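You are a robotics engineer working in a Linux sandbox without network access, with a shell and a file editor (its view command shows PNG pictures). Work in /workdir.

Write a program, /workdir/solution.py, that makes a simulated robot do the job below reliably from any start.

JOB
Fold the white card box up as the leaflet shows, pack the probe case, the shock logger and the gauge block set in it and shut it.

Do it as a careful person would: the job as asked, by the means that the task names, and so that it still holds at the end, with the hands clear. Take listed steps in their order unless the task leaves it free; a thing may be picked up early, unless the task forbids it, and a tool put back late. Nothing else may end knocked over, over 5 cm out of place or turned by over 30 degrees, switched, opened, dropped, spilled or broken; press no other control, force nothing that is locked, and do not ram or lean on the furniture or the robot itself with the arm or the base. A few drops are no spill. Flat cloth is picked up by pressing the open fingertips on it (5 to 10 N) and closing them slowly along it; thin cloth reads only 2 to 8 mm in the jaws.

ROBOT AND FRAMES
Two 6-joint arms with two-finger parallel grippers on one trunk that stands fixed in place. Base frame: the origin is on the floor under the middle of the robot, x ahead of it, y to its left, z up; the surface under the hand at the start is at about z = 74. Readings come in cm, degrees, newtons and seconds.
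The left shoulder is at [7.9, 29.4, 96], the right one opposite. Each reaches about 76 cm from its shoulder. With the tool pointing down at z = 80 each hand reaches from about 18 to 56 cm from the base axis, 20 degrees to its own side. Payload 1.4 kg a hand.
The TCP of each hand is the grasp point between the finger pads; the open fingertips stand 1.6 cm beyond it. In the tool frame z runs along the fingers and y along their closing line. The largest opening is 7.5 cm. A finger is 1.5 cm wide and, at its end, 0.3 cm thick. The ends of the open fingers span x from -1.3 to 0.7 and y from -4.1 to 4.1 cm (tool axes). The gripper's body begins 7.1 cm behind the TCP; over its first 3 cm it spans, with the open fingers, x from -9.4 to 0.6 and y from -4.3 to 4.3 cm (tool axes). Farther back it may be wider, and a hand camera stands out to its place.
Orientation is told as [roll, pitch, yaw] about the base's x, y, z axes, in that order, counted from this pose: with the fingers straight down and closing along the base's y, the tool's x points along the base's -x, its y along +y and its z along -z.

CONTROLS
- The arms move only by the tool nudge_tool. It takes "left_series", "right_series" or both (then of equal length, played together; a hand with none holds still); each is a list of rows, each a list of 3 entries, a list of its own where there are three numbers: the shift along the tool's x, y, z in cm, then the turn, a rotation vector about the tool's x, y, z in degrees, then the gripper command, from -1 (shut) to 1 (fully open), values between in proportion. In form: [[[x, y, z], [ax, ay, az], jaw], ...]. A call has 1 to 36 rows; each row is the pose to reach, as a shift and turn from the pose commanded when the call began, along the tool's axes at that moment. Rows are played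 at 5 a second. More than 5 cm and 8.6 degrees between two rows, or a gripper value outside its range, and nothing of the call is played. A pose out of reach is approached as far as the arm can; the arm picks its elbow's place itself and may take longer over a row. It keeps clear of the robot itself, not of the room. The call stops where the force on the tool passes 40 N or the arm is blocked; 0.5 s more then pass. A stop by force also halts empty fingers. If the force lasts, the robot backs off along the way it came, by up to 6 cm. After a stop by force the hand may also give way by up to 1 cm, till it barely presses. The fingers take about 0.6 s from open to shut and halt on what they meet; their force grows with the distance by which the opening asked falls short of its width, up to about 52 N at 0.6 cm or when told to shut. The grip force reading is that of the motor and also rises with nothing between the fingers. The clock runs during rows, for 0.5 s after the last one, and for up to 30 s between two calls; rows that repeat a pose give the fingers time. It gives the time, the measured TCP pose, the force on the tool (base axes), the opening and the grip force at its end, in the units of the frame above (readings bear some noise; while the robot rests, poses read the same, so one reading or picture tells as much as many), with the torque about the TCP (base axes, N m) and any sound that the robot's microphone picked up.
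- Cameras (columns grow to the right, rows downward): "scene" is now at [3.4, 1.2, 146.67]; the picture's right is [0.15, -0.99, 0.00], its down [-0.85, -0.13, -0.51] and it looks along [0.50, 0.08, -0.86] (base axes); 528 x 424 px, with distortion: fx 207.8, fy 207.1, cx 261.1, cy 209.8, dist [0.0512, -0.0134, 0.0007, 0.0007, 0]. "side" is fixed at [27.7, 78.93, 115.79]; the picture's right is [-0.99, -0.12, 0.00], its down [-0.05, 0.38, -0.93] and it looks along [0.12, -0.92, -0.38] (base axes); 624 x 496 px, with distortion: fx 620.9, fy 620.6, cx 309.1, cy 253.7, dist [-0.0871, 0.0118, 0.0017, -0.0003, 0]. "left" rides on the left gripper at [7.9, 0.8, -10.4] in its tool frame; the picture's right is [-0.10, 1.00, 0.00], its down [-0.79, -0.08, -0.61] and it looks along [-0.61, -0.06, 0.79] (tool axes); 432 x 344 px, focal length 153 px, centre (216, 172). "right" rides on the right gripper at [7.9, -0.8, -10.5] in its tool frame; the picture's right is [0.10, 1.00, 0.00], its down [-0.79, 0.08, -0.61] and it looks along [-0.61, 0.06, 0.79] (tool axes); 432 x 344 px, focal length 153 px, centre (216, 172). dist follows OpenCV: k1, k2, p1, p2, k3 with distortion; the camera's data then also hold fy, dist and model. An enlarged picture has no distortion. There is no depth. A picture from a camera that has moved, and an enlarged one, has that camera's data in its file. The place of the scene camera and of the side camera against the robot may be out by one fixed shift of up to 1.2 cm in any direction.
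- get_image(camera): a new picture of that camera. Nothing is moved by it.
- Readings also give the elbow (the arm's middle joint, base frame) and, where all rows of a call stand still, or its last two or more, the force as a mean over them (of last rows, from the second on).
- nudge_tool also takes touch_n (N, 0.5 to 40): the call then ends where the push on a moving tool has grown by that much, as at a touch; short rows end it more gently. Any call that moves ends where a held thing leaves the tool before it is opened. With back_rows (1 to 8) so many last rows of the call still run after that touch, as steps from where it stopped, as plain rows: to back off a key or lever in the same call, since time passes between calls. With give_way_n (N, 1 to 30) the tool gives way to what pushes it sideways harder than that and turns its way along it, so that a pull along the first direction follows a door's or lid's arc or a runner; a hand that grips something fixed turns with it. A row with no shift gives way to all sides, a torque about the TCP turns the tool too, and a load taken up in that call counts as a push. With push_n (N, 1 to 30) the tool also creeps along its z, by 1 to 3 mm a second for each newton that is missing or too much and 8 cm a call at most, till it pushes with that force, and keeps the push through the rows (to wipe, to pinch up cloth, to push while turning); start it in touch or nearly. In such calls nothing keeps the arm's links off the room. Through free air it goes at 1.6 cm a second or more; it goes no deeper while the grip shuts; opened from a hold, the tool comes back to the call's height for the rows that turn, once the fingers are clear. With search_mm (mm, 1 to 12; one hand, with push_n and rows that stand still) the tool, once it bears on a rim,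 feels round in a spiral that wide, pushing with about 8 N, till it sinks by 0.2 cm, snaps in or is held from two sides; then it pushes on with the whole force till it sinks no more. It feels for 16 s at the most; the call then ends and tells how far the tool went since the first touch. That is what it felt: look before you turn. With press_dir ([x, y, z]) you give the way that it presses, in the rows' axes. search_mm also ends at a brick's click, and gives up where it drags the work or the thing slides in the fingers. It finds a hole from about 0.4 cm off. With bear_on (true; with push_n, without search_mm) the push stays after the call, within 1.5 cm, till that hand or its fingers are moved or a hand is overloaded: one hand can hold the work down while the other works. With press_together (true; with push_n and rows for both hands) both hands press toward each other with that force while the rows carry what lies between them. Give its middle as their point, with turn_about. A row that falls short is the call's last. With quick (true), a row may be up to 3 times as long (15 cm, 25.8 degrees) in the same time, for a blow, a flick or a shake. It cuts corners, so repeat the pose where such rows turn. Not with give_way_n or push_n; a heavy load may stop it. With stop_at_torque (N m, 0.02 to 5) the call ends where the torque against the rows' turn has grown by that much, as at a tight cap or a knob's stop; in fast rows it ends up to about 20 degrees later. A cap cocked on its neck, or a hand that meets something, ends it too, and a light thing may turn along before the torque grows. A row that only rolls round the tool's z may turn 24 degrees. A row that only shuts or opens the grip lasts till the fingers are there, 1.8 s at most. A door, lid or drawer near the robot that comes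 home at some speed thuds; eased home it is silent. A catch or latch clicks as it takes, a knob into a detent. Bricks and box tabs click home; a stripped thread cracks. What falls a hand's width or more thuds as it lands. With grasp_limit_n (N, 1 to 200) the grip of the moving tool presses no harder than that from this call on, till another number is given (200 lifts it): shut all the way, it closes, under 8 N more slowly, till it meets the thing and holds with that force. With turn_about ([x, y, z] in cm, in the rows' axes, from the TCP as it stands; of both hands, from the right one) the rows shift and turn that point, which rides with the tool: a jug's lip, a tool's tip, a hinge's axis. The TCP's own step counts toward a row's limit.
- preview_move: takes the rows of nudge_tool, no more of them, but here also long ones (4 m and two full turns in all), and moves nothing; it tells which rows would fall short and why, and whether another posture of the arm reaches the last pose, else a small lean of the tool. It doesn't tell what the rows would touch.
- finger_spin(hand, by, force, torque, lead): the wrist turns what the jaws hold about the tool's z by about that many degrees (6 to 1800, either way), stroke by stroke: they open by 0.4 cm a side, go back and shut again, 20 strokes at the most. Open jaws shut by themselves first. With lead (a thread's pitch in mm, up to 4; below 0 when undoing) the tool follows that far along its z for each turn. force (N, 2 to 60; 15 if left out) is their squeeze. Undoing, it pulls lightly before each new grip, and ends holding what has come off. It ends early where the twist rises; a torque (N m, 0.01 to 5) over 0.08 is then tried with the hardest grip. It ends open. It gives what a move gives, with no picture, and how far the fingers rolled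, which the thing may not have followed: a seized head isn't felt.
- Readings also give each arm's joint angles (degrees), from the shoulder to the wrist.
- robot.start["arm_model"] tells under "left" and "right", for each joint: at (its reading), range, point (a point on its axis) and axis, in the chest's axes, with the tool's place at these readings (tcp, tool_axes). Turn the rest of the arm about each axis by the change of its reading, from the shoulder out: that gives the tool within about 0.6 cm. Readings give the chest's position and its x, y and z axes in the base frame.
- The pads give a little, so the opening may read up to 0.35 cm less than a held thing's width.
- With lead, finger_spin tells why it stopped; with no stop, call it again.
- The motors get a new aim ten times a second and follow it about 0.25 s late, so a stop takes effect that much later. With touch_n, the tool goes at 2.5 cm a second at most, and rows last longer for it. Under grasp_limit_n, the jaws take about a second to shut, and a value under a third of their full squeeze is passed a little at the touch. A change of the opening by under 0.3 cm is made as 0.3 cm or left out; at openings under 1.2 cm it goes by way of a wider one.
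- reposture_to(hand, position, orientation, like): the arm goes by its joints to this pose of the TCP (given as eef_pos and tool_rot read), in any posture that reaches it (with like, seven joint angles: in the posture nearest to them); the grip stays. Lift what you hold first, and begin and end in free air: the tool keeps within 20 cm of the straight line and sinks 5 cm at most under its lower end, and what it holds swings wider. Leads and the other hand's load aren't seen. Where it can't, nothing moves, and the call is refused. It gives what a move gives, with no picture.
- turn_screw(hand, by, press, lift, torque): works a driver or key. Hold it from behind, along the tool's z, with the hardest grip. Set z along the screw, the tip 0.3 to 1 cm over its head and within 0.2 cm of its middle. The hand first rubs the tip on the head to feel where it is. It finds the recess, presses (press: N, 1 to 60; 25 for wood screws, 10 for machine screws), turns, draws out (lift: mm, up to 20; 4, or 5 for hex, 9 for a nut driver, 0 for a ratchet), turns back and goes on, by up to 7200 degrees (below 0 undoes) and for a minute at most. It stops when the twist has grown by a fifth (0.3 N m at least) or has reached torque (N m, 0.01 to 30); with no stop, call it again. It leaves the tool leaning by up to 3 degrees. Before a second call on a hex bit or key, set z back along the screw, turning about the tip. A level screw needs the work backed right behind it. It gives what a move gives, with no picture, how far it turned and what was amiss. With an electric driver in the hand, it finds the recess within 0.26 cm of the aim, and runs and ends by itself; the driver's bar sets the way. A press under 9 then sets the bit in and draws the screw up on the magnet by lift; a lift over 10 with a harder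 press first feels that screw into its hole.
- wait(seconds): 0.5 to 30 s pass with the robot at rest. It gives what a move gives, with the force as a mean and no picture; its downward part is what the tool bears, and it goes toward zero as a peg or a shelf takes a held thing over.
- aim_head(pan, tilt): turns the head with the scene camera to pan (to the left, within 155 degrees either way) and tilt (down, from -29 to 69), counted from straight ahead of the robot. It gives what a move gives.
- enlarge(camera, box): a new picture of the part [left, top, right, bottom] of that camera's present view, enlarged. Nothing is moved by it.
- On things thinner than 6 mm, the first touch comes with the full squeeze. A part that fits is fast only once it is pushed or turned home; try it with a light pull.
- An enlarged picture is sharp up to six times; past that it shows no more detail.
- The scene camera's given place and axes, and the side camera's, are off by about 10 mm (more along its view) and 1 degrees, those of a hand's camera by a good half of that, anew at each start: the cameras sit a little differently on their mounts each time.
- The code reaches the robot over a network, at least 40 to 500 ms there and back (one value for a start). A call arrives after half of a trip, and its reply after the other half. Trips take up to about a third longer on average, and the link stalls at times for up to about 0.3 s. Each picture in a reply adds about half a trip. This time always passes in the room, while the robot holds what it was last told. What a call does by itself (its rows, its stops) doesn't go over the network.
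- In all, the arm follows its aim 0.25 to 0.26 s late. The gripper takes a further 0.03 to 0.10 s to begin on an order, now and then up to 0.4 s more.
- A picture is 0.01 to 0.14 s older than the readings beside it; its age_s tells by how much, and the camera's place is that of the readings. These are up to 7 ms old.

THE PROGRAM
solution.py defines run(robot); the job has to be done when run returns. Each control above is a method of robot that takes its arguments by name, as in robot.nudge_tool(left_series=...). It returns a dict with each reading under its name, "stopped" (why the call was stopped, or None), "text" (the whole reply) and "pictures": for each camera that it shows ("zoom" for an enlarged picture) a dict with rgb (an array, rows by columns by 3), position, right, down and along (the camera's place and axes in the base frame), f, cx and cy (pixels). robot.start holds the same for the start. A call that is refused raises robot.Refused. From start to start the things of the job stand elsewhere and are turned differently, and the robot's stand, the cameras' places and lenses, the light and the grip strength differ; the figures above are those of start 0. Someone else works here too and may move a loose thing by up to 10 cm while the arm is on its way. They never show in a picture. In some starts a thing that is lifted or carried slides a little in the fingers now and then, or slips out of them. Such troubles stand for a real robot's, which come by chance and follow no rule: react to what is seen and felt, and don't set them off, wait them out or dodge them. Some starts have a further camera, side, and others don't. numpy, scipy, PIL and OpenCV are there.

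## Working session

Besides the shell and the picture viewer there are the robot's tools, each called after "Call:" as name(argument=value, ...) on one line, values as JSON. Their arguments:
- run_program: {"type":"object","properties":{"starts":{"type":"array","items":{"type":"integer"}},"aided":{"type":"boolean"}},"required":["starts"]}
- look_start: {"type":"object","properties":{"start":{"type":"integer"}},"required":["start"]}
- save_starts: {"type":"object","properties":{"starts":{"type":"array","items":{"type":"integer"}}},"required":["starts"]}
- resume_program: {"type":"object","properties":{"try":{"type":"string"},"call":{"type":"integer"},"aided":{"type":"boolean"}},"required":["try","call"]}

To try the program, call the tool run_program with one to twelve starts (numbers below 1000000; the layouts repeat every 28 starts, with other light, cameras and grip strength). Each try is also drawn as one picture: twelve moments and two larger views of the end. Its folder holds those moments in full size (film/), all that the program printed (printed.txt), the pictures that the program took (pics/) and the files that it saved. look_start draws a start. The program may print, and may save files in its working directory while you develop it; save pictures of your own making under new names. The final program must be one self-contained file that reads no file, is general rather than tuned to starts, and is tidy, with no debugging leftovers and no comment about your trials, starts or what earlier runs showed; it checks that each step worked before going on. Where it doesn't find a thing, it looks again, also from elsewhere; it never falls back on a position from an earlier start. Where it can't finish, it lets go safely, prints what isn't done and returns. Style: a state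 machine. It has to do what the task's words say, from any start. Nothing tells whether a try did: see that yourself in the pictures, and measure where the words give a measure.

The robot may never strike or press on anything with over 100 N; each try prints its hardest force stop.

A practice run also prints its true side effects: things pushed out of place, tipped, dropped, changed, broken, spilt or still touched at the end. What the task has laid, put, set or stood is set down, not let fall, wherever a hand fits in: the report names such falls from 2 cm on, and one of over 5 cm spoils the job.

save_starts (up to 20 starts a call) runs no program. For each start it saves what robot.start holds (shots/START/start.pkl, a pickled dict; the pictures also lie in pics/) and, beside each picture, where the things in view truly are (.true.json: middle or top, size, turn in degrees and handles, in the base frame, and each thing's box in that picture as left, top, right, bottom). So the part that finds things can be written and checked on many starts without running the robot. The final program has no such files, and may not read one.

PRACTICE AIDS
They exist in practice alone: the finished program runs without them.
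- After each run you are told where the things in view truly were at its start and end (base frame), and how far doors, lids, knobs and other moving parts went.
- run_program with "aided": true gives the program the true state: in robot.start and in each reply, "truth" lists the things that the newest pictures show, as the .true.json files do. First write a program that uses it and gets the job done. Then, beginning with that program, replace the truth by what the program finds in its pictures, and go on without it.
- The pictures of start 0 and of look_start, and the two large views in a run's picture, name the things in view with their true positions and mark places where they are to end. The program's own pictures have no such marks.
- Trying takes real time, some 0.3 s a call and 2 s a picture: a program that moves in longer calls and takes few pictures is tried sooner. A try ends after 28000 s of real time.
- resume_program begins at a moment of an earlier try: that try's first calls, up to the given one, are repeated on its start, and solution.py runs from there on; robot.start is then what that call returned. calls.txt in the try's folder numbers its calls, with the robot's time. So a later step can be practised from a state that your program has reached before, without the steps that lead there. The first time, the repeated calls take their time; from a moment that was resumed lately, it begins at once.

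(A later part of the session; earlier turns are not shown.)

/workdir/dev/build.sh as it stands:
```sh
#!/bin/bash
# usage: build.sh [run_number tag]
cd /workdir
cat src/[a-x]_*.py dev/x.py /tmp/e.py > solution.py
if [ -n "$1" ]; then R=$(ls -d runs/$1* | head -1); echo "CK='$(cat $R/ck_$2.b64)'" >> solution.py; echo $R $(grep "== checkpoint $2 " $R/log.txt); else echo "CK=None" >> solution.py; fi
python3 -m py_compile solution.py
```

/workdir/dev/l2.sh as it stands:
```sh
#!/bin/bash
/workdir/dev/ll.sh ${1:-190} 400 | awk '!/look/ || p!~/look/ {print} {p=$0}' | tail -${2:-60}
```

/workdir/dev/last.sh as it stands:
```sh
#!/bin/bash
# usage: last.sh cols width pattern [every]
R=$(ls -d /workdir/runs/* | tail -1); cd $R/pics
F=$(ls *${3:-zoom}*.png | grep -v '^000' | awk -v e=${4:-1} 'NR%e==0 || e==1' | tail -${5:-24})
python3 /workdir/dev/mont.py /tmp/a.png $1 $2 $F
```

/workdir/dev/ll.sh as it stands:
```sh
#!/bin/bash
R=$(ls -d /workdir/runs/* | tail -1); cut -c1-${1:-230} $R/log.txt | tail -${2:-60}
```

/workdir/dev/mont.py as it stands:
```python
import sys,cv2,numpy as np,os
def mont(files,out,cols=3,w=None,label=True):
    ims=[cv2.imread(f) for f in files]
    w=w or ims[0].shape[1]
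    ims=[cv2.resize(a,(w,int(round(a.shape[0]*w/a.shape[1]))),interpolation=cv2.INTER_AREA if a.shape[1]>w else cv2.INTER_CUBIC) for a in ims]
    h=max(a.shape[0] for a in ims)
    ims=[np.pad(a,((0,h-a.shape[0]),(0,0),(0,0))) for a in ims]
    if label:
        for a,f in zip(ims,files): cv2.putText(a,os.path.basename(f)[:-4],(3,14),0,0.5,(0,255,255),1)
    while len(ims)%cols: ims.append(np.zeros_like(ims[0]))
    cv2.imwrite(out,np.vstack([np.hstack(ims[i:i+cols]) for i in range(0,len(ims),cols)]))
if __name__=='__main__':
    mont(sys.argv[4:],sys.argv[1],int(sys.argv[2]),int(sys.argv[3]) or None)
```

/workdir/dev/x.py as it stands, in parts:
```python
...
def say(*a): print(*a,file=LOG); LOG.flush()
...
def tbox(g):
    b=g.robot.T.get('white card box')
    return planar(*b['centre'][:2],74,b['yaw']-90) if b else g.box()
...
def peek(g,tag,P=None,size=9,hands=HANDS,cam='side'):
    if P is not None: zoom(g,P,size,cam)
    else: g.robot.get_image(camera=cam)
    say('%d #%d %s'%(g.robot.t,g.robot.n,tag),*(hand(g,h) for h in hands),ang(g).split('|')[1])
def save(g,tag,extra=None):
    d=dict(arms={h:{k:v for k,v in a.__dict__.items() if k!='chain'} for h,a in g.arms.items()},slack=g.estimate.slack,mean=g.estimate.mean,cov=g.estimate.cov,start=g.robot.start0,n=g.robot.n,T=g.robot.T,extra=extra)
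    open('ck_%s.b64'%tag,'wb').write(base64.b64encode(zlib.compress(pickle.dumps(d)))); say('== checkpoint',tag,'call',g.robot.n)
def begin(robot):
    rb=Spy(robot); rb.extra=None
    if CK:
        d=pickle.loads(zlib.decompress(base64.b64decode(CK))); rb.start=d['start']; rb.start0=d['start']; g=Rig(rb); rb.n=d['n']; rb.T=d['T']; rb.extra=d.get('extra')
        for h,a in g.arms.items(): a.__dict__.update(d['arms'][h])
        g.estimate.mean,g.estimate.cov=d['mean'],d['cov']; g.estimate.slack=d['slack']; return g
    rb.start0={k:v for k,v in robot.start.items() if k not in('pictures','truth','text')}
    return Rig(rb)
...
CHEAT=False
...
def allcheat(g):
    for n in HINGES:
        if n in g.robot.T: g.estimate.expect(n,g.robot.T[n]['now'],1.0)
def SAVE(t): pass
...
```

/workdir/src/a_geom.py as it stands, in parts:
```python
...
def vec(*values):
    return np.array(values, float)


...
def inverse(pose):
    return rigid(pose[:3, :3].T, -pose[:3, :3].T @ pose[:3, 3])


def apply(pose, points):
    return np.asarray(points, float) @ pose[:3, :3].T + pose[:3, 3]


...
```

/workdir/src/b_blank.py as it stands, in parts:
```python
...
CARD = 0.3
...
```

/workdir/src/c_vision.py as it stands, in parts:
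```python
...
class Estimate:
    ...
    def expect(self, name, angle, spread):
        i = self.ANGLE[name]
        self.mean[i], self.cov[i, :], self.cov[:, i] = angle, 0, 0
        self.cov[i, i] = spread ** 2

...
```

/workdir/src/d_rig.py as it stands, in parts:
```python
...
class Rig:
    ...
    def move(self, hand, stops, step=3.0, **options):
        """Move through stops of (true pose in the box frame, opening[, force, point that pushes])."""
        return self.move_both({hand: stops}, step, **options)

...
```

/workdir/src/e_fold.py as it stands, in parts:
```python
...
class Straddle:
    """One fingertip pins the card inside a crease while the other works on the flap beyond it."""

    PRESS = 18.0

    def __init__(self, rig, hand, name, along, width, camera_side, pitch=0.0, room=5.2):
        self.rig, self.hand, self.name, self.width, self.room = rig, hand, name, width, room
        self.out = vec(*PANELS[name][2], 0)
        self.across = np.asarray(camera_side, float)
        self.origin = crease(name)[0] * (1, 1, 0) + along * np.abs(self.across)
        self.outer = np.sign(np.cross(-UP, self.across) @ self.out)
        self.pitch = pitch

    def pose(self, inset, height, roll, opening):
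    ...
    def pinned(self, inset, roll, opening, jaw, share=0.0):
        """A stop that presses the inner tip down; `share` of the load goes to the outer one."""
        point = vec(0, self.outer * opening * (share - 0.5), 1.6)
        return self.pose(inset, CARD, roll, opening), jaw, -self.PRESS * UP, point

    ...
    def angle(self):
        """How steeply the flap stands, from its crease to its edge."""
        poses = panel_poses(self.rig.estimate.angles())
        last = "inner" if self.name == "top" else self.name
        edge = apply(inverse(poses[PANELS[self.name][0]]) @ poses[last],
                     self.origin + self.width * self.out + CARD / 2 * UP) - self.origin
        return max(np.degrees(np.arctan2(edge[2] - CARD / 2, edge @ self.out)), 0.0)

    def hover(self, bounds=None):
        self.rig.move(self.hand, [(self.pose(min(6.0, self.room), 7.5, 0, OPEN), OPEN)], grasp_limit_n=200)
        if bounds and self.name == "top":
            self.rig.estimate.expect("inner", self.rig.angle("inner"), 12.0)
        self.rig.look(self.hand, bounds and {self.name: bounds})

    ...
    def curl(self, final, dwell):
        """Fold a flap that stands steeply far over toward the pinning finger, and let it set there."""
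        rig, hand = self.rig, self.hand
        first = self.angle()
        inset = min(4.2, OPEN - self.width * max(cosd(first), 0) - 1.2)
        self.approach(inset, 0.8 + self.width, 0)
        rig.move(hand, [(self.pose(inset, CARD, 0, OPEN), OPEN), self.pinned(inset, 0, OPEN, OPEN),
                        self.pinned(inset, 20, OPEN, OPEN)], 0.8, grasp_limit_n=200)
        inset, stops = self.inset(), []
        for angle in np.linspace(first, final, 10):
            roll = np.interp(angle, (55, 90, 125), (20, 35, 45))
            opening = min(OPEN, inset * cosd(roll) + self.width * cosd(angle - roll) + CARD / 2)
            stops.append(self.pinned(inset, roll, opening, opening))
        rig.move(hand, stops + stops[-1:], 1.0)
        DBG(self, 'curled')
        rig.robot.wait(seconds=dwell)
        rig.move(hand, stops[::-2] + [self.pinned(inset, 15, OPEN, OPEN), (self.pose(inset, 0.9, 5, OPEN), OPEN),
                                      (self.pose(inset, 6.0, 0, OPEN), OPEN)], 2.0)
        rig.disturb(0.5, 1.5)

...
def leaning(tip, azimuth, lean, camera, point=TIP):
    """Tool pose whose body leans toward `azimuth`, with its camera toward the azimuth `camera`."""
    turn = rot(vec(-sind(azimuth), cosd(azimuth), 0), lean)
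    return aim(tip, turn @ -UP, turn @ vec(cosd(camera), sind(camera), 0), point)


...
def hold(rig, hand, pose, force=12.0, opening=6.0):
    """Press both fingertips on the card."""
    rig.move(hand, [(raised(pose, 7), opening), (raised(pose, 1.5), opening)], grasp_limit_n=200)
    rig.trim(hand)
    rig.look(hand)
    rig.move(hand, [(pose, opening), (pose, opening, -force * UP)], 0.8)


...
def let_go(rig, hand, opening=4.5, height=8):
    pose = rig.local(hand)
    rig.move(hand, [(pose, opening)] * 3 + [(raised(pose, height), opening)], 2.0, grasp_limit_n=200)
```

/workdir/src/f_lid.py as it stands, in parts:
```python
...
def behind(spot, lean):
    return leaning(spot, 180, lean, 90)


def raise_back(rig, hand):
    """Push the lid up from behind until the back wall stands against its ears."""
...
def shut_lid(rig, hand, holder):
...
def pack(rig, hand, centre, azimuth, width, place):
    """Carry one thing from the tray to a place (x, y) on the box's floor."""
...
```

View /workdir/start0/pics/000_scene.png

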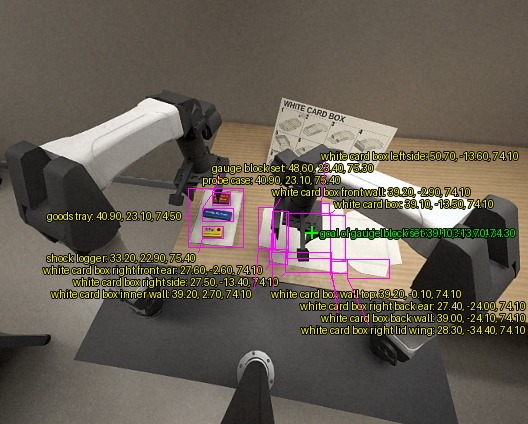

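```bash
cd /workdir; python3 - <<'E'
import re
s=open('src/f_lid.py').read()
s=s.replace('''    return leaning(spot, 180, lean, 90)''','''    return leaning(spot + vec(0, 3, 0), 147, lean, 57)''')
open('src/f_lid.py','w').write(s)
E
cat > /tmp/e.py <<'E'
def run(robot):
    global DBG,CHEAT,SAVE
    g=begin(robot); rb=g.robot; CHEAT=True; allcheat(g); SAVE=lambda t,x=None: save(g,t,x)
    g.estimate.expect('back',7,2)
    DBG=lambda s,t: peek(g,t,vec(-10,0,7),20,['right'])
    raise_back(g,'right')
    save(g,'backup')
    let_go(g,'left')
    DBG=lambda s,t: peek(g,t,None,20,['left'])
    for name,w,place in (('gauge block set',4.6,(0.5,-5.1)),('shock logger',4.2,(0.5,5.2)),('probe case',3.4,(-0.4,0.15))):
        t=rb.T[name]; az=t['yaw']%180
        pack(g,'left',t['centre'],az,w,place)
        say(name,apply(inverse(tbox(g)),rb.T[name]['centre']),rb.T[name]['yaw'])
    save(g,'packed')
    DBG=lambda s,t: peek(g,t,vec(0,0,7),16,['right'])
    shut_lid(g,'right','left')
    rb.wait(seconds=10); DBG(0,'later')
E
dev/build.sh 072 lidlift
```

```text
runs/072_start0 == checkpoint lidlift call 507
```

Call:
resume_program(try="072_start0", call=507, aided=true)

```text
start 0: the program ran to its end; ended at 1152 s after 81 calls; force stops 0; side effects: cal box front is still touched; cal box lid is still touched; picture: runs/073_start0/film.png
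truly, at the start (base frame, cm): white card box middle [39.1, -13.5, 74.1], turned 180.0 degrees; probe case middle [40.9, 23.1, 75.4], turned -91.0 degrees; white card box inside top [39.1, -13.7, 74.3], turned 180.0 degrees; shock logger middle [33.2, 22.9, 75.4], turned -84.0 degrees; gauge block set middle [48.6, 23.4, 75.3], turned -86.0 degrees; white card box right front ear middle [27.6, -2.6, 74.1], turned to -0.0 degrees (shut 90.0, open 0.0); white card box right side middle [27.5, -13.4, 74.1], turned to 0.0 degrees (shut 90.0, open 0.0); white card box front wall middle [39.2, -2.9, 74.1], turned to -0.0 degrees (shut 90.0, open 0.0); white card box wall top middle [39.2, -0.1, 74.1], turned to -0.0 degrees (shut 90.0, open 0.0); goods tray middle [40.9, 23.1, 74.5], turned -88.0 degrees; white card box inner wall middle [39.2, 2.7, 74.1], turned to 0.0 degrees (shut 90.0, open 0.0); white card box right back ear middle [27.4, -24.0, 74.1], turned to 0.0 degrees (shut 90.0, open 0.0); white card box back wall middle [39.0, -24.1, 74.1], turned to -0.0 degrees (shut 90.0, open 0.0); white card box left front ear middle [50.8, -2.8, 74.1], turned to -0.0 degrees (shut 90.0, open 0.0); white card box left side middle [50.7, -13.6, 74.1], turned to 0.0 degrees (shut 90.0, open 0.0); white card box right lid wing middle [28.3, -34.4, 74.1], turned to 0.0 degrees (shut 90.0, open 0.0)
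truly, at the end (base frame, cm): white card box middle [39.5, -8.7, 75.5], turned -177.0 degrees; probe case middle [39.1, -7.0, 76.4], turned -87.0 degrees; shock logger middle [34.0, -5.4, 76.0], turned -87.0 degrees; gauge block set middle [43.9, -4.5, 76.0], turned -87.0 degrees; white card box front wall middle [39.0, -0.2, 76.6], turned to 89.5 degrees (shut 90.0, open 0.0); white card box inner wall middle [39.0, -0.9, 76.8], turned to 95.2 degrees (shut 90.0, open 0.0); white card box wall top middle [39.0, -0.1, 79.1], turned to 83.9 degrees (shut 90.0, open 0.0); white card box lid flap middle [39.1, -2.9, 89.5], turned to 96.5 degrees (shut 90.0, open 0.0); white card box lid middle [39.5, -9.9, 86.5], turned to 41.0 degrees (shut 90.0, open 0.0); white card box right lid wing middle [29.9, -9.1, 85.3], turned to 64.0 degrees (shut 90.0, open 0.0); white card box right side middle [30.3, -8.8, 77.9], turned to 88.9 degrees (shut 90.0, open 0.0); white card box left lid wing middle [48.6, -7.9, 85.2], turned to 74.9 degrees (shut 90.0, open 0.0); white card box right back ear middle [33.4, -16.1, 79.2], turned to 96.1 degrees (shut 90.0, open 0.0); white card box left side middle [48.6, -7.7, 77.9], turned to 88.8 degrees (shut 90.0, open 0.0); white card box back wall middle [39.9, -16.3, 79.3], turned to 90.7 degrees (shut 90.0, open 0.0); white card box left back ear middle [46.3, -15.3, 79.2], turned to 96.5 degrees (shut 90.0, open 0.0)
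truly, parts that move: white card box right front ear turns from 90 (shut) to 0 (open) degrees: -0 at the start, -0 to 90.9 on the way, 89.6 at the end; white card box right side turns from 90 (shut) to 0 (open) degrees: 0 at the start, 0 to 89 on the way, 88.9 at the end; white card box front wall turns from 90 (shut) to 0 (open) degrees: -0 at the start, -0 to 90.5 on the way, 89.5 at the end; white card box wall top turns from 90 (shut) to 0 (open) degrees: -0 at the start, -0 to 85.3 on the way, 83.9 at the end; white card box inner wall turns from 90 (shut) to 0 (open) degrees: 0 at the start, 0 to 95.6 on the way, 95.2 at the end; white card box right back ear turns from 90 (shut) to 0 (open) degrees: 0 at the start, 0 to 111.6 on the way, 96.1 at the end; white card box back wall turns from 90 (shut) to 0 (open) degrees: -0 at the start, -0 to 91.3 on the way, 90.7 at the end; white card box left front ear turns from 90 (shut) to 0 (open) degrees: -0 at the start, -0 to 90.9 on the way, 89.9 at the end
```

```bash
cd /workdir; dev/l2.sh 200 70; dev/last.sh 5 380 zoom 1 25
```

```text
1003 #509 look r m0.49/89 box 39.6 -9.8 y96 t0 (+0.0 +0.4 +1)| F=90 T=85 I=95 B=6 fl=97 s+=89 fe+=90? be+=85 w+=68 s-=89 fe-=90? be-=89 w-=78?
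1006 #512 under r tips [-27.1   2.4   1. ] [-27.1   2.4   1. ] w0.0 g40 F[-5 -1  0]  F=90 T=85 I=95 B=6? fl=97 s+=89 fe+=90? be+=85 w+=68 s-=89 fe-=90? be-=89 w-=78
1008 #514 B17 r tips [-25.4   2.4   6. ] [-25.4   2.4   6. ] w0.0 g40 F[-5 -3 -1]  F=90 T=85 I=95 B=6? L=4(-2) fl=97 s+=89 fe+=90? be+=85 w+=68 s-=89 fe-=90? be-=89 w-=78
1011 #516 B32 r tips [-23.1   2.5  10.1] [-23.1   2.5  10.1] w0.0 g40 F[-3 -2  0]  F=90 T=85 I=95 B=6? L=10(-2) fl=97 s+=89 fe+=90? be+=85 w+=68 s-=89 fe-=90? be-=89 w-=78
1013 #518 B47 r tips [-19.9   2.7  13.5] [-19.9   2.7  13.5] w0.0 g40 F[-3  0 -1]  F=90 T=85 I=95 B=6? L=13(-2) fl=97 s+=89 fe+=90? be+=85 w+=68 s-=89 fe-=90? be-=89 w-=78
1015 #520 B62 r tips [-15.8   2.8  16. ] [-15.8   2.8  16. ] w0.0 g40 F[-2  0 -2]  F=90 T=85 I=95 B=6? L=12(-2) fl=97 s+=89 fe+=90? be+=87 w+=68 s-=89 fe-=90? be-=89 w-=78
1017 #522 B77 r tips [-11.2   2.9  17.5] [-11.2   2.9  17.5] w0.0 g40 F[-3 -1  0]  F=90 T=85 I=95 B=70(6) L=12(-2) fl=97 s+=89 fe+=90? be+=88 w+=68 s-=89 fe-=90? be-=89? w-=78
1019 #524 B92 r tips [-6.6  2.9 17.8] [-6.6  2.9 17.8] w0.0 g40 F[-2  0 -2]  F=90 T=85 I=95 B=87(6) L=11(-2) fl=97 s+=89 fe+=90? be+=89(85) w+=68 s-=89 fe-=90? be-=89? w-=78
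1030 #527 B up r tips [-4.   2.9 17.2] [-4.   2.9 17.2] w0.0 g40 F[-2 -1 -1]  F=90 T=85 I=95 B=90(6) L=17(-2) fl=97 s+=89 fe+=90? be+=90(85) w+=68 s-=89 fe-=90? be-=89? w-=78
== checkpoint backup call 528
1043 #532 taken l tips [ 31.7 -14.5   0.8] [31.9 -9.9  0.8] w4.6 g31 F[0 0 0]  F=89 T=85 I=94? B=44(6) L=5(-2) fl=97 s+=89 fe+=90? be+=86 w+=68 s-=89? fe-=90? be-=90 w-=78
1048 #534 look l m0.59/72 box 39.7 -9.6 y96 t0 (-0.4 -0.1 +1)| F=89 T=85 I=94 B=44(6) L=5(-1) fl=97 s+=89 fe+=90? be+=86? w+=68 s-=89 fe-=90? be-=90 w-=78
1048 #535 over l tips [ 1.4 -7.7  7.6] [ 1.3 -3.1  7.5] w4.6 g31 F[-1 -1  0]  F=89 T=85 I=94 B=44 L=5 fl=97 s+=89 fe+=90? be+=86? w+=68 s-=89 fe-=90? be-=90 w-=78
1055 #538 put l tips [ 0.7 -7.4  9.3] [ 0.6 -2.1  9.3] w5.3 g0 F[-3 -3 -1]  F=89 T=85 I=94 B=43 L=5 fl=97 s+=89 fe+=90? be+=86? w+=68 s-=89 fe-=90? be-=90 w-=78
gauge block set [ 0.36 -4.26  1.2 ] -83.0
1062 #541 taken l tips [32.9  1.   1. ] [32.9  5.1  0.9] w4.2 g31 F[0 0 1]  F=89 T=85 I=94 B=43 L=5 fl=97 s+=89? fe+=90? be+=86 w+=68 s-=89? fe-=90? be-=90 w-=78
1068 #543 look l m0.40/52 box 39.7 -9.6 y96 t0 (-0.4 -0.1 +1)| F=89 T=85 I=94 B=43 L=5 fl=97 s+=89 fe+=90? be+=86 w+=68 s-=89? fe-=90? be-=90 w-=78
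1068 #544 over l tips [0.4 3.7 7. ] [0.3 7.8 7. ] w4.2 g31 F[1 0 0]  F=89 T=85 I=94 B=43 L=5 fl=97 s+=89 fe+=90? be+=86 w+=68 s-=89? fe-=90? be-=90 w-=78
1074 #547 put l tips [0.4 2.2 9.4] [0.4 7.1 9.4] w5.0 g0 F[ 0 -1 -1]  F=89 T=85 I=94 B=42 L=5 fl=97 s+=89 fe+=90? be+=86 w+=68 s-=89 fe-=90? be-=90? w-=78
shock logger [0.22 5.11 1.3 ] -83.0
1082 #550 taken l tips [31.9 -7.8  1.1] [32.3 -4.5  1.1] w3.4 g30 F[0 1 2]  F=89 T=85 I=94 B=42 L=5 fl=97 s+=89? fe+=90? be+=86 w+=68 s-=89? fe-=90? be-=90 w-=78
1087 #552 look l m0.31/41 box 38.6 -9.6 y97 t0 (+0.7 -0.1 +0)| F=89 T=85 I=94 B=42 L=5 fl=97 s+=89 fe+=90? be+=86 w+=68 s-=89 fe-=90? be-=90 w-=78?
1087 #553 over l tips [-0.5 -2.   6.9] [-0.5  1.3  7. ] w3.4 g30 F[1 1 1]  F=89 T=85 I=94 B=42 L=5 fl=97 s+=89 fe+=90? be+=86 w+=68 s-=89 fe-=90? be-=90 w-=78?
1093 #556 put l tips [-0.5 -2.3  9.5] [-0.5  1.7  9.5] w4.0 g0 F[ 0  0 -1]  F=89 T=85 I=94 B=42 L=5 fl=97 s+=89 fe+=90? be+=86 w+=68 s-=89 fe-=90? be-=90 w-=78?
probe case [-0.26  0.33  1.3 ] -83.0
== checkpoint packed call 556
1098 #558 look l m0.24/46 box 38.6 -9.6 y97 t0 (+0.7 -0.1 +0)| F=89 T=85 I=94 B=42 L=5 fl=97 s+=89 fe+=90? be+=86 w+=68 s-=89 fe-=90? be-=90? w-=78
1102 #561 L0 r tips [-18.4   2.4  13.6] [-18.4   2.4  13.6] w0.0 g40 F[-2 -1  0]  F=89 T=85 I=94 B=50(42) L=5 fl=97 s+=89 fe+=90? be+=86 w+=68 s-=89 fe-=90? be-=90? w-=78
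1104 #563 L4 r tips [-13.8   2.4  16.1] [-13.8   2.4  16.1] w0.0 g40 F[-3 -1  0]  F=89 T=85 I=94 B=66(42) L=7 fl=97 s+=89 fe+=90? be+=88 w+=68 s-=89 fe-=90? be-=90? w-=78
1107 #565 L10 r tips [-6.8  2.4 16.8] [-6.8  2.4 16.8] w0.0 g40 F[-1  0 -1]  F=89 T=85 I=94 B=88(42) L=10(5) fl=97 s+=89 fe+=90? be+=89(86) w+=68 s-=89 fe-=90? be-=90? w-=78
1110 #567 L30 r tips [-3.1  2.3 15.4] [-3.1  2.3 15.4] w0.0 g40 F[-2  2  1]  F=89 T=85 I=94 B=90(42) L=25(5) fl=97 s+=89 fe+=90? be+=90(86) w+=68 s-=89 fe-=90? be-=90? w-=78
1112 #569 L45 r tips [-0.4  2.3 13.7] [-0.4  2.3 13.7] w0.0 g40 F[-1  1  0]  F=89 T=85 I=94 B=90(42) L=41(5) fl=97 s+=89 fe+=90? be+=90(86) w+=68 s-=89 fe-=90? be-=90? w-=78
1114 #571 L55 r tips [ 0.   2.3 13.7] [ 0.   2.3 13.7] w0.0 g40 F[-7  5  8]  F=90 T=85 I=94 B=91(42) L=42(5) fl=97 s+=89 fe+=90? be+=92(86) w+=67 s-=89 fe-=90? be-=90? w-=76
1116 #573 L65 r tips [ 0.8  2.3 14.1] [ 0.8  2.3 14.1] w0.0 g40 F[-11   6  17]  F=90 T=85 I=94 B=91(42) L=42(5) fl=97 s+=89 fe+=90? be+=96(86) w+=65 s-=88 fe-=90? be-=90? w-=76
1118 #575 L72 r tips [ 2.7  2.3 14.6] [ 2.7  2.3 14.6] w0.0 g40 F[-10   7  22]  F=90 T=85 I=94 B=91(42) L=42(5) fl=97 s+=89 fe+=90? be+=101(86) w+=64(68) s-=88 fe-=90? be-=90? w-=75
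1119 #577 L78 r tips [ 4.8  2.2 15.1] [ 4.8  2.2 15.1] w0.0 g40 F[-4  7 22]  F=90 T=84 I=95 B=91(42) L=41(5) fl=96 s+=89 fe+=90? be+=104(86) w+=64(68) s-=88 fe-=90? be-=90? w-=75
1121 #579 L84 r tips [ 5.8  2.1 15.2] [ 5.8  2.1 15.2] w0.0 g41 F[-4  8 25]  F=90 T=84 I=95 B=91(42) L=41(5) fl=96 s+=89 fe+=90? be+=108(86) w+=64(68) s-=88? fe-=91 be-=90? w-=75
1123 #581 L90 r tips [ 7.1  2.1 15.1] [ 7.1  2.1 15.1] w0.0 g40 F[-3 10 27]  F=90 T=84 I=95 B=91?(42) L=41(5) fl=96 s+=89 fe+=91 be+=110(86) w+=64(68) s-=88? fe-=91 be-=90? w-=75
1125 #583 L90 r tips [ 7.2  2.3 14.8] [ 7.2  2.3 14.8] w0.0 g41 F[-2  6 28]  F=90 T=84 I=95 B=91?(42) L=41(5) fl=96 s+=89 fe+=91 be+=111(86) w+=64(68) s-=88? fe-=91 be-=90? w-=75
== checkpoint down call 583
1140 #586 free r tips [ 2.1  2.7 15.3] [ 2.1  2.7 15.3] w0.0 g40 F[-2 -1  0]  F=90 T=84 I=95 B=91(42) L=41(5) fl=96 s+=89 fe+=90? be+=101(86) w+=64(68) s-=89 fe-=90? be-=90? w-=75
1151 #588 later r tips [ 2.1  2.7 15.3] [ 2.1  2.7 15.3] w0.0 g40 F[-2 -1  0]  F=90 T=84 I=95 B=91(42) L=41(5) fl=96 s+=89 fe+=90? be+=96(86) w+=64(68) s-=89 fe-=90? be-=90? w-=75
```

View /tmp/a.png

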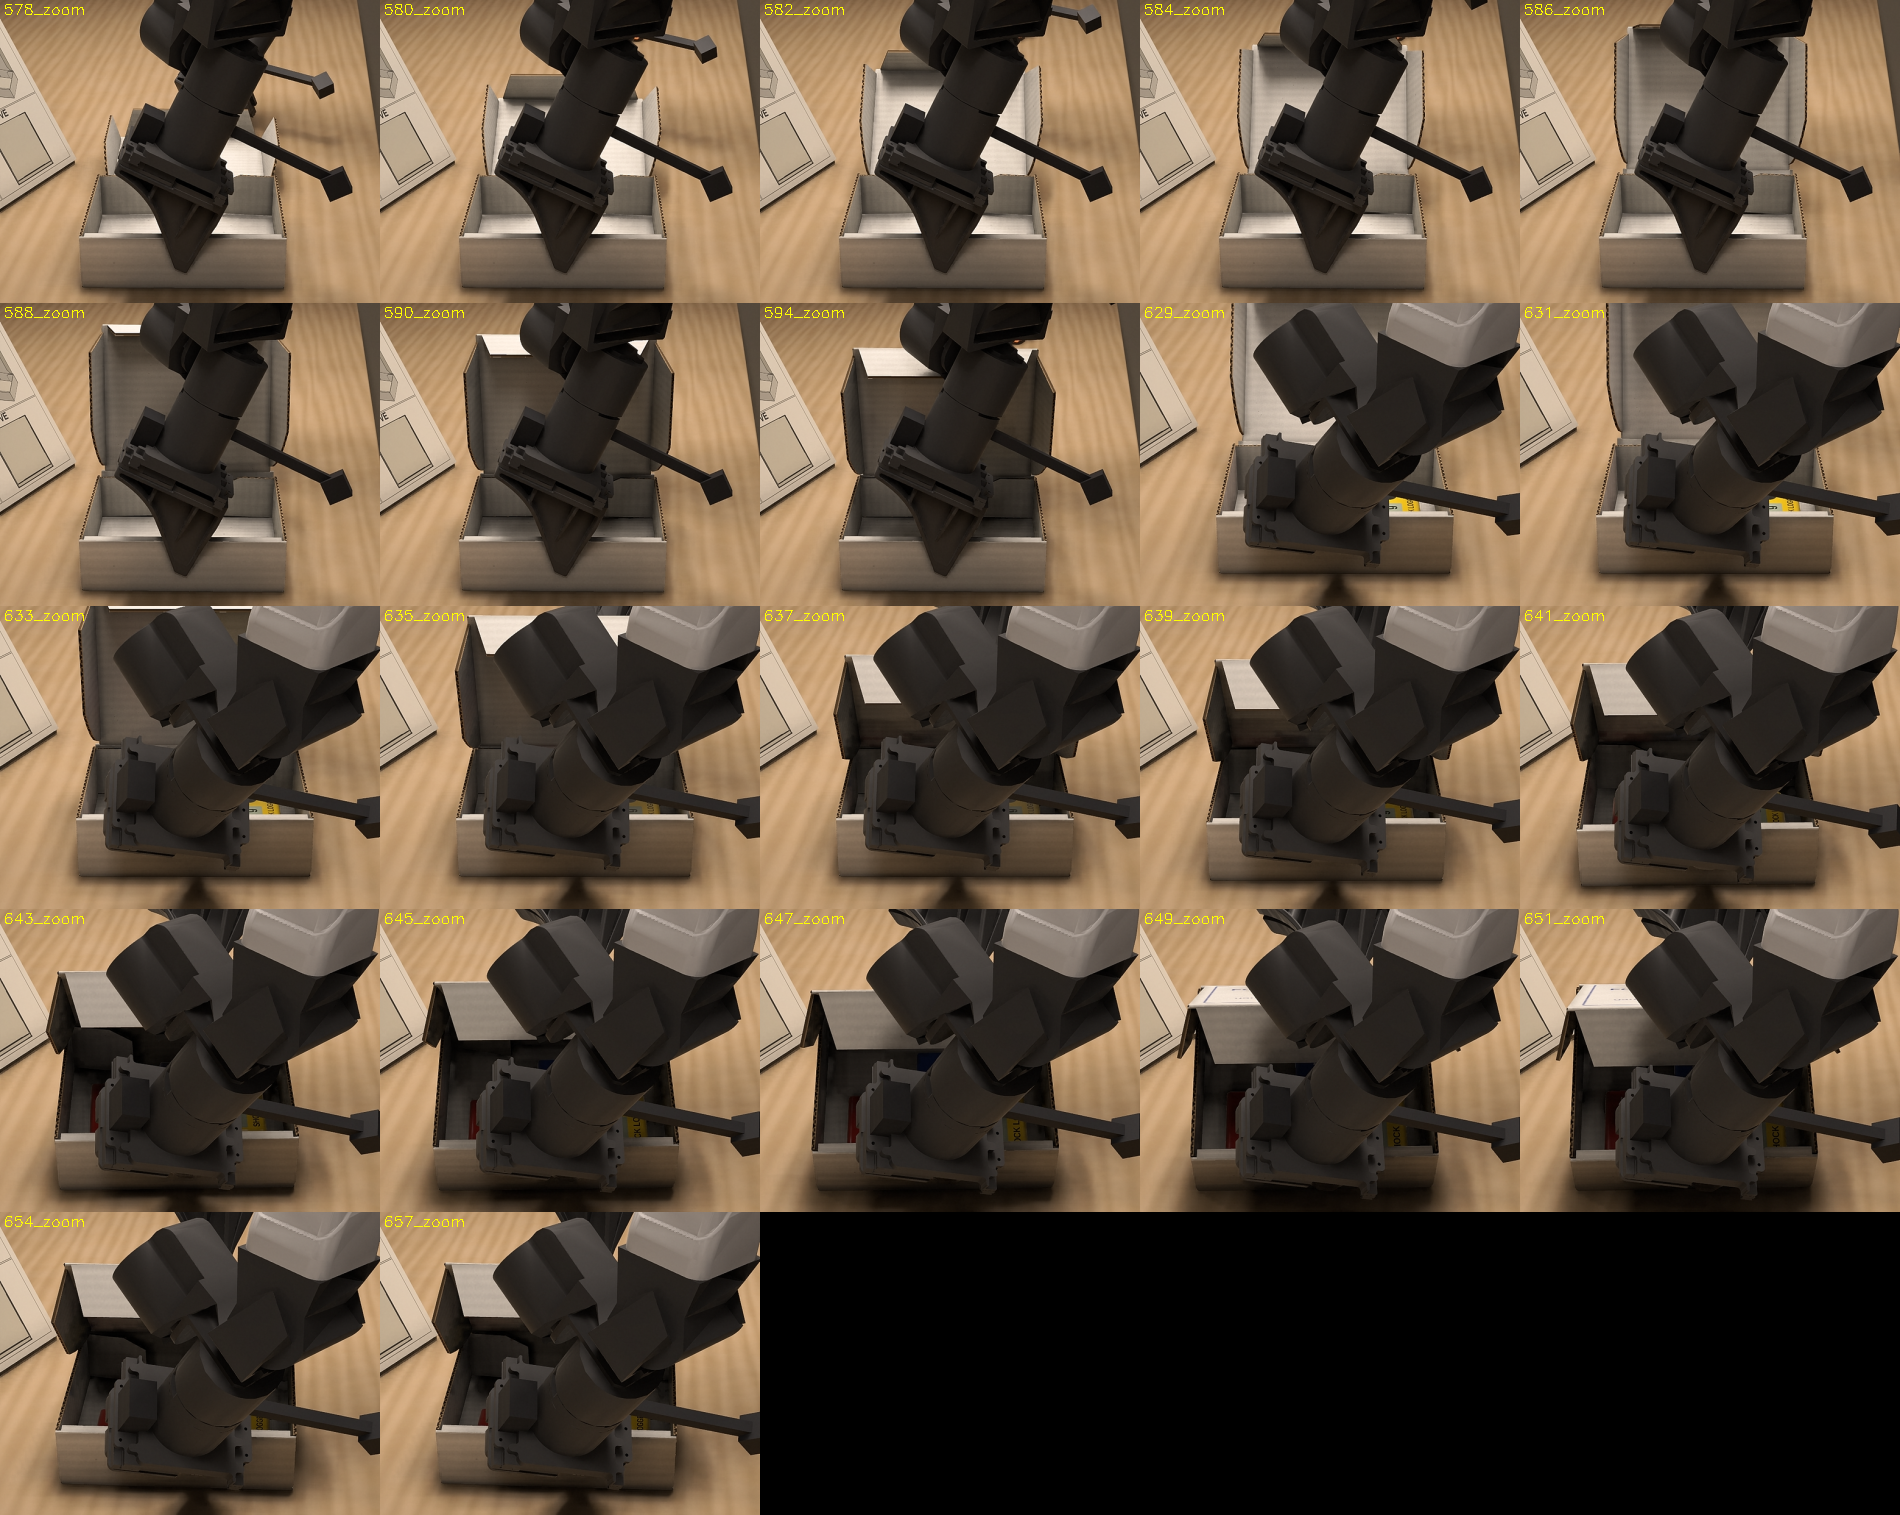

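```bash
cd /workdir; cut -c1-210 runs/071_start0/log.txt | sed -n '/wing+up/,$p' | grep -v "look" | head -70; tail -25 runs/071_start0/solution.py | cut -c1-200
```

```text
== checkpoint wing+up call 412
   >> stopped in row 8 (right hand): the force on the tool passed its limit at 40 N (the readings are from after the stop); the commanded pose is now the measured one
782 #417 curled r tips [-21.5   8.9   4.1] [-21.5   5.7   1.3] w4.3 g0 F[-1 -1  0]  F=89? T=85? I=94? s+=89 fe+=90 be+=86 w+=68 s-=89 fe-=90? be-=90
   >> stopped in row 7 (right hand): the force on the tool passed its limit at 47 N (the readings are from after the stop); the commanded pose is now the measured one
== checkpoint wing+ call 421
814 #428 held r tips [-21.4  -7.8   0.2] [-21.3 -12.1   2.3] w4.8 g2 F[ 1  1 21]  F=89? T=85? I=94? s+=89 fe+=90? be+=86 w+=68 s-=89 fe-=90? be-=89 w-=37(1)
   >> stopped in row 9 (right hand): the arm was blocked; the commanded pose is now the measured one
832 #436 held r tips [-21.5  -9.8   1.3] [-21.4 -12.1   3.4] w3.0 g0 F[ 0 -2 -2]  F=89? T=85? I=94? s+=89 fe+=90? be+=86 w+=68 s-=89 fe-=90? be-=89 w-=31(16)
850 #444 held r tips [-21.2  -6.7   0.4] [-21.2  -9.2   2.4] w3.2 g0 F[ 0  3 17]  F=89? T=85? I=94? s+=89 fe+=90? be+=86 w+=68 s-=89 fe-=90? be-=89 w-=117(31)
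   >> stopped in row 7 (right hand): the arm was blocked; the commanded pose is now the measured one
853 #446 pinched r tips [-21.5  -9.1   1.8] [-21.5  -9.2   2. ] w0.2 g32 F[-1 -4 12]  F=89? T=85? I=94? s+=89 fe+=90? be+=86 w+=68 s-=89 fe-=90? be-=89 w-=131(31)
== checkpoint wing-up call 449
   >> stopped in row 12 (right hand): the arm was blocked; the commanded pose is now the measured one
870 #454 curled r tips [-21.3  -8.5   2.5] [-21.2  -9.8   4.3] w2.2 g2 F[ 1 -1 -1]  F=89? T=85? I=94? s+=89 fe+=90? be+=86 w+=68 s-=89 fe-=90? be-=89 w-=96(72)
== checkpoint wing- call 458
904 #465 held r tips [-27.8   3.9   0.3] [-31.    3.8   2.1] w3.7 g13 F[-2 -1 15]  F=89? T=85? I=94 fl=33(1) s+=89 fe+=90? be+=86 w+=68 s-=89 fe-=90? be-=89 w-=78
922 #473 held r tips [-27.2   2.3   0.4] [-30.5   2.3   3.1] w4.3 g3 F[-1 -2 15]  F=89? T=85? I=94 fl=54(12) s+=89 fe+=90? be+=85 w+=68 s-=89 fe-=90? be-=89 w-=78
941 #481 held r tips [-26.4   2.5   0.4] [-27.6   2.5   1.3] w1.5 g2 F[ 1  1 13]  F=89? T=85? I=94 fl=126(31) s+=89 fe+=90? be+=85 w+=68 s-=89 fe-=90? be-=89 w-=78
943 #483 pinched r tips [-27.2   2.5   0.5] [-27.4   2.5   0.6] w0.2 g32 F[ 1  1 16]  F=89? T=85? I=94 fl=128(31) s+=89 fe+=90? be+=85 w+=68 s-=89 fe-=90? be-=89 w-=78
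== checkpoint flapup call 486
959 #491 curled r tips [-24.2   2.1   0.4] [-24.9   2.1   1. ] w0.9 g0 F[-3  1 16]  F=89? T=85? I=94 fl=163(73) s+=89 fe+=90? be+=85 w+=68 s-=89 fe-=90? be-=89 w-=78
== checkpoint flap call 495
        a=g.arms[h]; qs=[a.chain.solve(p,a.q,limited=False)[0] for p,_ in series[-4:]]
        print(h,int(r),len(series),*np.round(np.r_[q0[h],qs[0],qs[-1],a.q,a.force],3),file=MV); MV.flush()
    return r
Rig.play=play
def park(g,h):
    L=g.local(h); g.move(h,[(raised(L,max(0,12-L[2,3])),None)])
    g.move(h,[(inverse(g.box())@aim([26,30 if h=='left' else -30,95],-UP,[-1,0,0]),OPEN)])
def run(robot):
    global DBG,CHEAT,SAVE
    g=begin(robot); rb=g.robot; CHEAT=True; allcheat(g); SAVE=lambda t,x=None: save(g,t,x)
    DBG=lambda s,t: peek(g,t,vec(-6,0,3),14,['right'])
    grip_front(g,'left',0)
    save(g,'gripped')
    fold_ear(g,'right','back ear+',153,10)
    fold_ear(g,'right','back ear-',155,10)
    let_go(g,'left'); park(g,'left')
    save(g,'backears')
    DBG=lambda s,t: peek(g,t,vec(-20,0,3),16,['right'])
    for name,along,width,cam,final in (('wing+',-22,4.07,[-1,0,0],148),('wing-',-22,4.07,[-1,0,0],148),('flap',3,4.05,[0,1,0],168)):
        s=Straddle(g,'right',name,along,width,cam)
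        s.fold(50)
        save(g,name+'up')
        s.curl(final,10); s.hover((30,130))
        save(g,name)
CK='eJztXHlcU0fXZkcBtSoiCiKtG2pxtwgocwFLUMAKCIhLMcCFBEISk7AIVnCjYiNWiGu1xWK1VWrd6oL2myhYtZ9WreLeultXwOJSt/re3JnJDgToH9/v/Zg/msudOTPnPOec55x7m5hntfyjMDN2fKLwkFtxJWlSBXsloJNk6ErITaMV+IbcPk2ULpTFSXl81V9O
```

```bash
cd /workdir; python3 - <<'E'
s=open('src/e_fold.py').read()
s=s.replace('''    PRESS = 18.0

    def __init__''','''    def __init__''')
s=s.replace("        self.pitch = pitch\n","        self.pitch, self.press = pitch, 18.0\n").replace("self.PRESS","self.press")
s=s.replace('''        first = self.angle()
        inset = min(4.2,''','''        first, self.press = self.angle(), 10.0
        inset = min(4.2,''')
s=s.replace("(20, 35, 45))","(20, 30, 38))")
open('src/e_fold.py','w').write(s)
E
cat > /tmp/e.py <<'E'
def run(robot):
    global DBG,CHEAT,SAVE
    g=begin(robot); rb=g.robot; CHEAT=True; allcheat(g); SAVE=lambda t,x=None: save(g,t,x)
    DBG=lambda s,t: peek(g,t,vec(-20,0,3),16,['right'])
    for name,along,width,cam,final in (('wing+',-22,4.07,[-1,0,0],158),('wing-',-22,4.07,[-1,0,0],158)):
        s=Straddle(g,'right',name,along,width,cam)
        s.hover()
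        s.curl(final,10); s.hover((30,130))
        save(g,name)
E
dev/build.sh 071 flap
```

```text
runs/071_start0 == checkpoint flap call 495
```

Call:
resume_program(try="071_start0", call=495, aided=true)

```text
start 0: the program ran to its end; ended at 1035 s after 23 calls; force stops 0; side effects: none; picture: runs/074_start0/film.png
truly, at the start (base frame, cm): white card box middle [39.1, -13.5, 74.1], turned 180.0 degrees; probe case middle [40.9, 23.1, 75.4], turned -91.0 degrees; white card box inside top [39.1, -13.7, 74.3], turned 180.0 degrees; shock logger middle [33.2, 22.9, 75.4], turned -84.0 degrees; gauge block set middle [48.6, 23.4, 75.3], turned -86.0 degrees; white card box right front ear middle [27.6, -2.6, 74.1], turned to -0.0 degrees (shut 90.0, open 0.0); white card box right side middle [27.5, -13.4, 74.1], turned to 0.0 degrees (shut 90.0, open 0.0); white card box front wall middle [39.2, -2.9, 74.1], turned to -0.0 degrees (shut 90.0, open 0.0); white card box wall top middle [39.2, -0.1, 74.1], turned to -0.0 degrees (shut 90.0, open 0.0); goods tray middle [40.9, 23.1, 74.5], turned -88.0 degrees; white card box inner wall middle [39.2, 2.7, 74.1], turned to 0.0 degrees (shut 90.0, open 0.0); white card box right back ear middle [27.4, -24.0, 74.1], turned to 0.0 degrees (shut 90.0, open 0.0); white card box back wall middle [39.0, -24.1, 74.1], turned to -0.0 degrees (shut 90.0, open 0.0); white card box left front ear middle [50.8, -2.8, 74.1], turned to -0.0 degrees (shut 90.0, open 0.0); white card box left side middle [50.7, -13.6, 74.1], turned to 0.0 degrees (shut 90.0, open 0.0); white card box right lid wing middle [28.3, -34.4, 74.1], turned to 0.0 degrees (shut 90.0, open 0.0)
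truly, at the end (base frame, cm): white card box middle [39.2, -9.9, 74.2], turned -175.0 degrees; probe case middle [40.9, 23.1, 75.4], turned -91.0 degrees; white card box inside top [39.3, -10.0, 74.3], turned -175.0 degrees; shock logger middle [33.2, 22.9, 75.4], turned -84.0 degrees; gauge block set middle [48.6, 23.4, 75.3], turned -86.0 degrees; white card box left lid wing middle [50.3, -29.9, 76.0], turned to 77.7 degrees (shut 90.0, open 0.0); white card box lid middle [41.2, -30.5, 74.1], turned to 0.0 degrees (shut 90.0, open 0.0); white card box lid flap middle [41.9, -37.8, 76.1], turned to 97.6 degrees (shut 90.0, open 0.0); white card box left back ear middle [46.4, -17.1, 76.7], turned to 88.7 degrees (shut 90.0, open 0.0); white card box back wall middle [40.2, -20.4, 74.2], turned to -0.0 degrees (shut 90.0, open 0.0); white card box right lid wing middle [31.9, -31.7, 75.9], turned to 68.4 degrees (shut 90.0, open 0.0); white card box right back ear middle [33.6, -18.5, 76.7], turned to 85.3 degrees (shut 90.0, open 0.0); white card box left side middle [48.4, -9.0, 76.6], turned to 88.9 degrees (shut 90.0, open 0.0); leaflet middle [71.1, -15.1, 87.3], turned -105.0 degrees; goods tray middle [40.9, 23.1, 74.5], turned -88.0 degrees; white card box right side middle [30.1, -10.7, 76.6], turned to 88.9 degrees (shut 90.0, open 0.0)
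truly, parts that move: white card box right front ear turns from 90 (shut) to 0 (open) degrees: -0 at the start, -0 to -0 on the way, -0 at the end; white card box right side turns from 90 (shut) to 0 (open) degrees: 0 at the start, 0 to 88.9 on the way, 88.9 at the end; white card box front wall turns from 90 (shut) to 0 (open) degrees: -0 at the start, -0 to -0 on the way, -0 at the end; white card box wall top turns from 90 (shut) to 0 (open) degrees: -0 at the start, -0 to 84.7 on the way, 84.7 at the end; white card box inner wall turns from 90 (shut) to 0 (open) degrees: 0 at the start, 0 to 94.4 on the way, 94.4 at the end; white card box right back ear turns from 90 (shut) to 0 (open) degrees: 0 at the start, 0 to 85.3 on the way, 85.3 at the end; white card box back wall turns from 90 (shut) to 0 (open) degrees: -0 at the start, -0.1 to -0 on the way, -0 at the end; white card box left front ear turns from 90 (shut) to 0 (open) degrees: -0 at the start, -0 to -0 on the way, -0 at the end
```

```bash
cd /workdir; dev/l2.sh 200 70; dev/last.sh 2 600 zoom 1 25
```

```text
979 #497 look r m0.65/104 box 39.7 -10.5 y95 t0 (+0.3 +0.6 +1)| F=89? T=85 I=94? fl=98 s+=89 fe+=90? be+=85 w+=68 s-=89 fe-=90? be-=89 w-=78
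988 #503 curled r tips [-21.3   8.3   1.5] [-21.4   7.3   0.6] w1.2 g0 F[0 3 7]  F=89? T=85? I=94 fl=98 s+=89 fe+=90? be+=85 w+=120(68) s-=89 fe-=90? be-=89 w-=78
1005 #507 look r m0.62/83 box 39.9 -10.1 y99 t0 (+0.5 +0.6 +0)| F=89? T=85 I=94? fl=98 s+=89 fe+=90? be+=85 w+=69(91) s-=89 fe-=90? be-=89 w-=78
== checkpoint wing+ call 507
1008 #509 look r m0.69/96 box 39.9 -10.1 y99 t0 (+0.5 +0.6 +0)| F=89? T=85? I=94? fl=98 s+=89 fe+=90? be+=85 w+=69 s-=89 fe-=90? be-=89 w-=78
1018 #514 curled r tips [-21.2  -7.    0.3] [-21.1  -8.3   1.3] w1.6 g0 F[ 0 -2  6]  F=89? T=85? I=94? fl=98 s+=89 fe+=90? be+=85 w+=68 s-=89 fe-=90? be-=89 w-=125(78)
1034 #518 look r m0.70/132 box 39.2 -9.9 y95 t0 (+0.4 +0.6 +1)| F=89? T=85? I=94? fl=98 s+=89 fe+=90? be+=85 w+=68 s-=89 fe-=90? be-=89 w-=78(83)
== checkpoint wing- call 518
```

```bash
cd /workdir; python3 - <<'E'
s=open('src/e_fold.py').read()
s=s.replace("self.angle(), 10.0","self.angle(), 14.0")
s=s.replace("(20, 30, 38))","(20, 32, 40))")
s=s.replace('''        rig.move(hand, stops + stops[-1:], 1.0)
        DBG(self, 'curled')''','''        for k in (0, 3, 6):
            rig.move(hand, stops[k:k + 3] if k < 6 else stops[k:] + stops[-1:], 1.0)
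            DBG(self, 'curled')''')
open('src/e_fold.py','w').write(s)
E
cat > /tmp/e.py <<'E'
def run(robot):
    global DBG,CHEAT,SAVE
    g=begin(robot); rb=g.robot; CHEAT=True; allcheat(g); SAVE=lambda t,x=None: save(g,t,x)
    DBG=lambda s,t: peek(g,t,vec(-20,0,3),16,['right'])
    hold(g,'left',leaning(vec(-1,0,CARD),10,25,10),16)
    for name,along,width,cam,final in (('wing+',-22,4.07,[-1,0,0],158),('wing-',-22,4.07,[-1,0,0],158)):
        s=Straddle(g,'right',name,along,width,cam)
        s.hover()
        s.curl(final,10); s.hover((30,130))
        save(g,name)
E
dev/build.sh 071 flap
```

```text
runs/071_start0 == checkpoint flap call 495
```

Call:
resume_program(try="071_start0", call=495, aided=true)

```text
start 0: the program ran to its end; ended at 1051 s after 34 calls; force stops 0; side effects: none; picture: runs/075_start0/film.png
truly, at the start (base frame, cm): white card box middle [39.1, -13.5, 74.1], turned 180.0 degrees; probe case middle [40.9, 23.1, 75.4], turned -91.0 degrees; white card box inside top [39.1, -13.7, 74.3], turned 180.0 degrees; shock logger middle [33.2, 22.9, 75.4], turned -84.0 degrees; gauge block set middle [48.6, 23.4, 75.3], turned -86.0 degrees; white card box right front ear middle [27.6, -2.6, 74.1], turned to -0.0 degrees (shut 90.0, open 0.0); white card box right side middle [27.5, -13.4, 74.1], turned to 0.0 degrees (shut 90.0, open 0.0); white card box front wall middle [39.2, -2.9, 74.1], turned to -0.0 degrees (shut 90.0, open 0.0); white card box wall top middle [39.2, -0.1, 74.1], turned to -0.0 degrees (shut 90.0, open 0.0); goods tray middle [40.9, 23.1, 74.5], turned -88.0 degrees; white card box inner wall middle [39.2, 2.7, 74.1], turned to 0.0 degrees (shut 90.0, open 0.0); white card box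 right back ear middle [27.4, -24.0, 74.1], turned to 0.0 degrees (shut 90.0, open 0.0); white card box back wall middle [39.0, -24.1, 74.1], turned to -0.0 degrees (shut 90.0, open 0.0); white card box left front ear middle [50.8, -2.8, 74.1], turned to -0.0 degrees (shut 90.0, open 0.0); white card box left side middle [50.7, -13.6, 74.1], turned to 0.0 degrees (shut 90.0, open 0.0); white card box right lid wing middle [28.3, -34.4, 74.1], turned to 0.0 degrees (shut 90.0, open 0.0)
truly, at the end (base frame, cm): white card box middle [39.1, -10.3, 74.2], turned -178.0 degrees; probe case middle [40.9, 23.1, 75.4], turned -91.0 degrees; white card box inside top [39.1, -10.5, 74.3], turned -178.0 degrees; shock logger middle [33.2, 22.9, 75.4], turned -84.0 degrees; gauge block set middle [48.6, 23.4, 75.3], turned -86.0 degrees; white card box left lid wing middle [49.0, -31.0, 76.0], turned to 81.1 degrees (shut 90.0, open 0.0); white card box inner wall middle [38.8, -2.9, 76.7], turned to 94.4 degrees (shut 90.0, open 0.0); white card box left side middle [48.3, -10.0, 76.6], turned to 88.9 degrees (shut 90.0, open 0.0); white card box front wall middle [38.8, -2.2, 76.6], turned to 89.4 degrees (shut 90.0, open 0.0); white card box wall top middle [38.8, -2.5, 79.1], turned to 84.7 degrees (shut 90.0, open 0.0); white card box left back ear middle [45.9, -17.9, 76.7], turned to 88.7 degrees (shut 90.0, open 0.0); white card box right side middle [29.9, -10.7, 76.6], turned to 88.9 degrees (shut 90.0, open 0.0); white card box back wall middle [39.6, -21.0, 74.2], turned to -0.1 degrees (shut 90.0, open 0.0); white card box right back ear middle [33.0, -18.7, 76.7], turned to 85.2 degrees (shut 90.0, open 0.0); white card box lid middle [40.0, -31.1, 74.1], turned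 to 0.0 degrees (shut 90.0, open 0.0); white card box lid flap middle [40.3, -38.4, 76.1], turned to 97.6 degrees (shut 90.0, open 0.0)
truly, parts that move: white card box right front ear turns from 90 (shut) to 0 (open) degrees: -0 at the start, -0 to -0 on the way, -0 at the end; white card box right side turns from 90 (shut) to 0 (open) degrees: 0 at the start, 0 to 88.9 on the way, 88.9 at the end; white card box front wall turns from 90 (shut) to 0 (open) degrees: -0 at the start, -0 to 89.4 on the way, 89.4 at the end; white card box wall top turns from 90 (shut) to 0 (open) degrees: -0 at the start, -0 to 84.7 on the way, 84.7 at the end; white card box inner wall turns from 90 (shut) to 0 (open) degrees: 0 at the start, 0 to 94.4 on the way, 94.4 at the end; white card box right back ear turns from 90 (shut) to 0 (open) degrees: 0 at the start, 0 to 85.3 on the way, 85.2 at the end; white card box back wall turns from 90 (shut) to 0 (open) degrees: -0 at the start, -0.1 to 0.1 on the way, -0.1 at the end; white card box left front ear turns from 90 (shut) to 0 (open) degrees: -0 at the start, -0 to -0 on the way, -0 at the end
```

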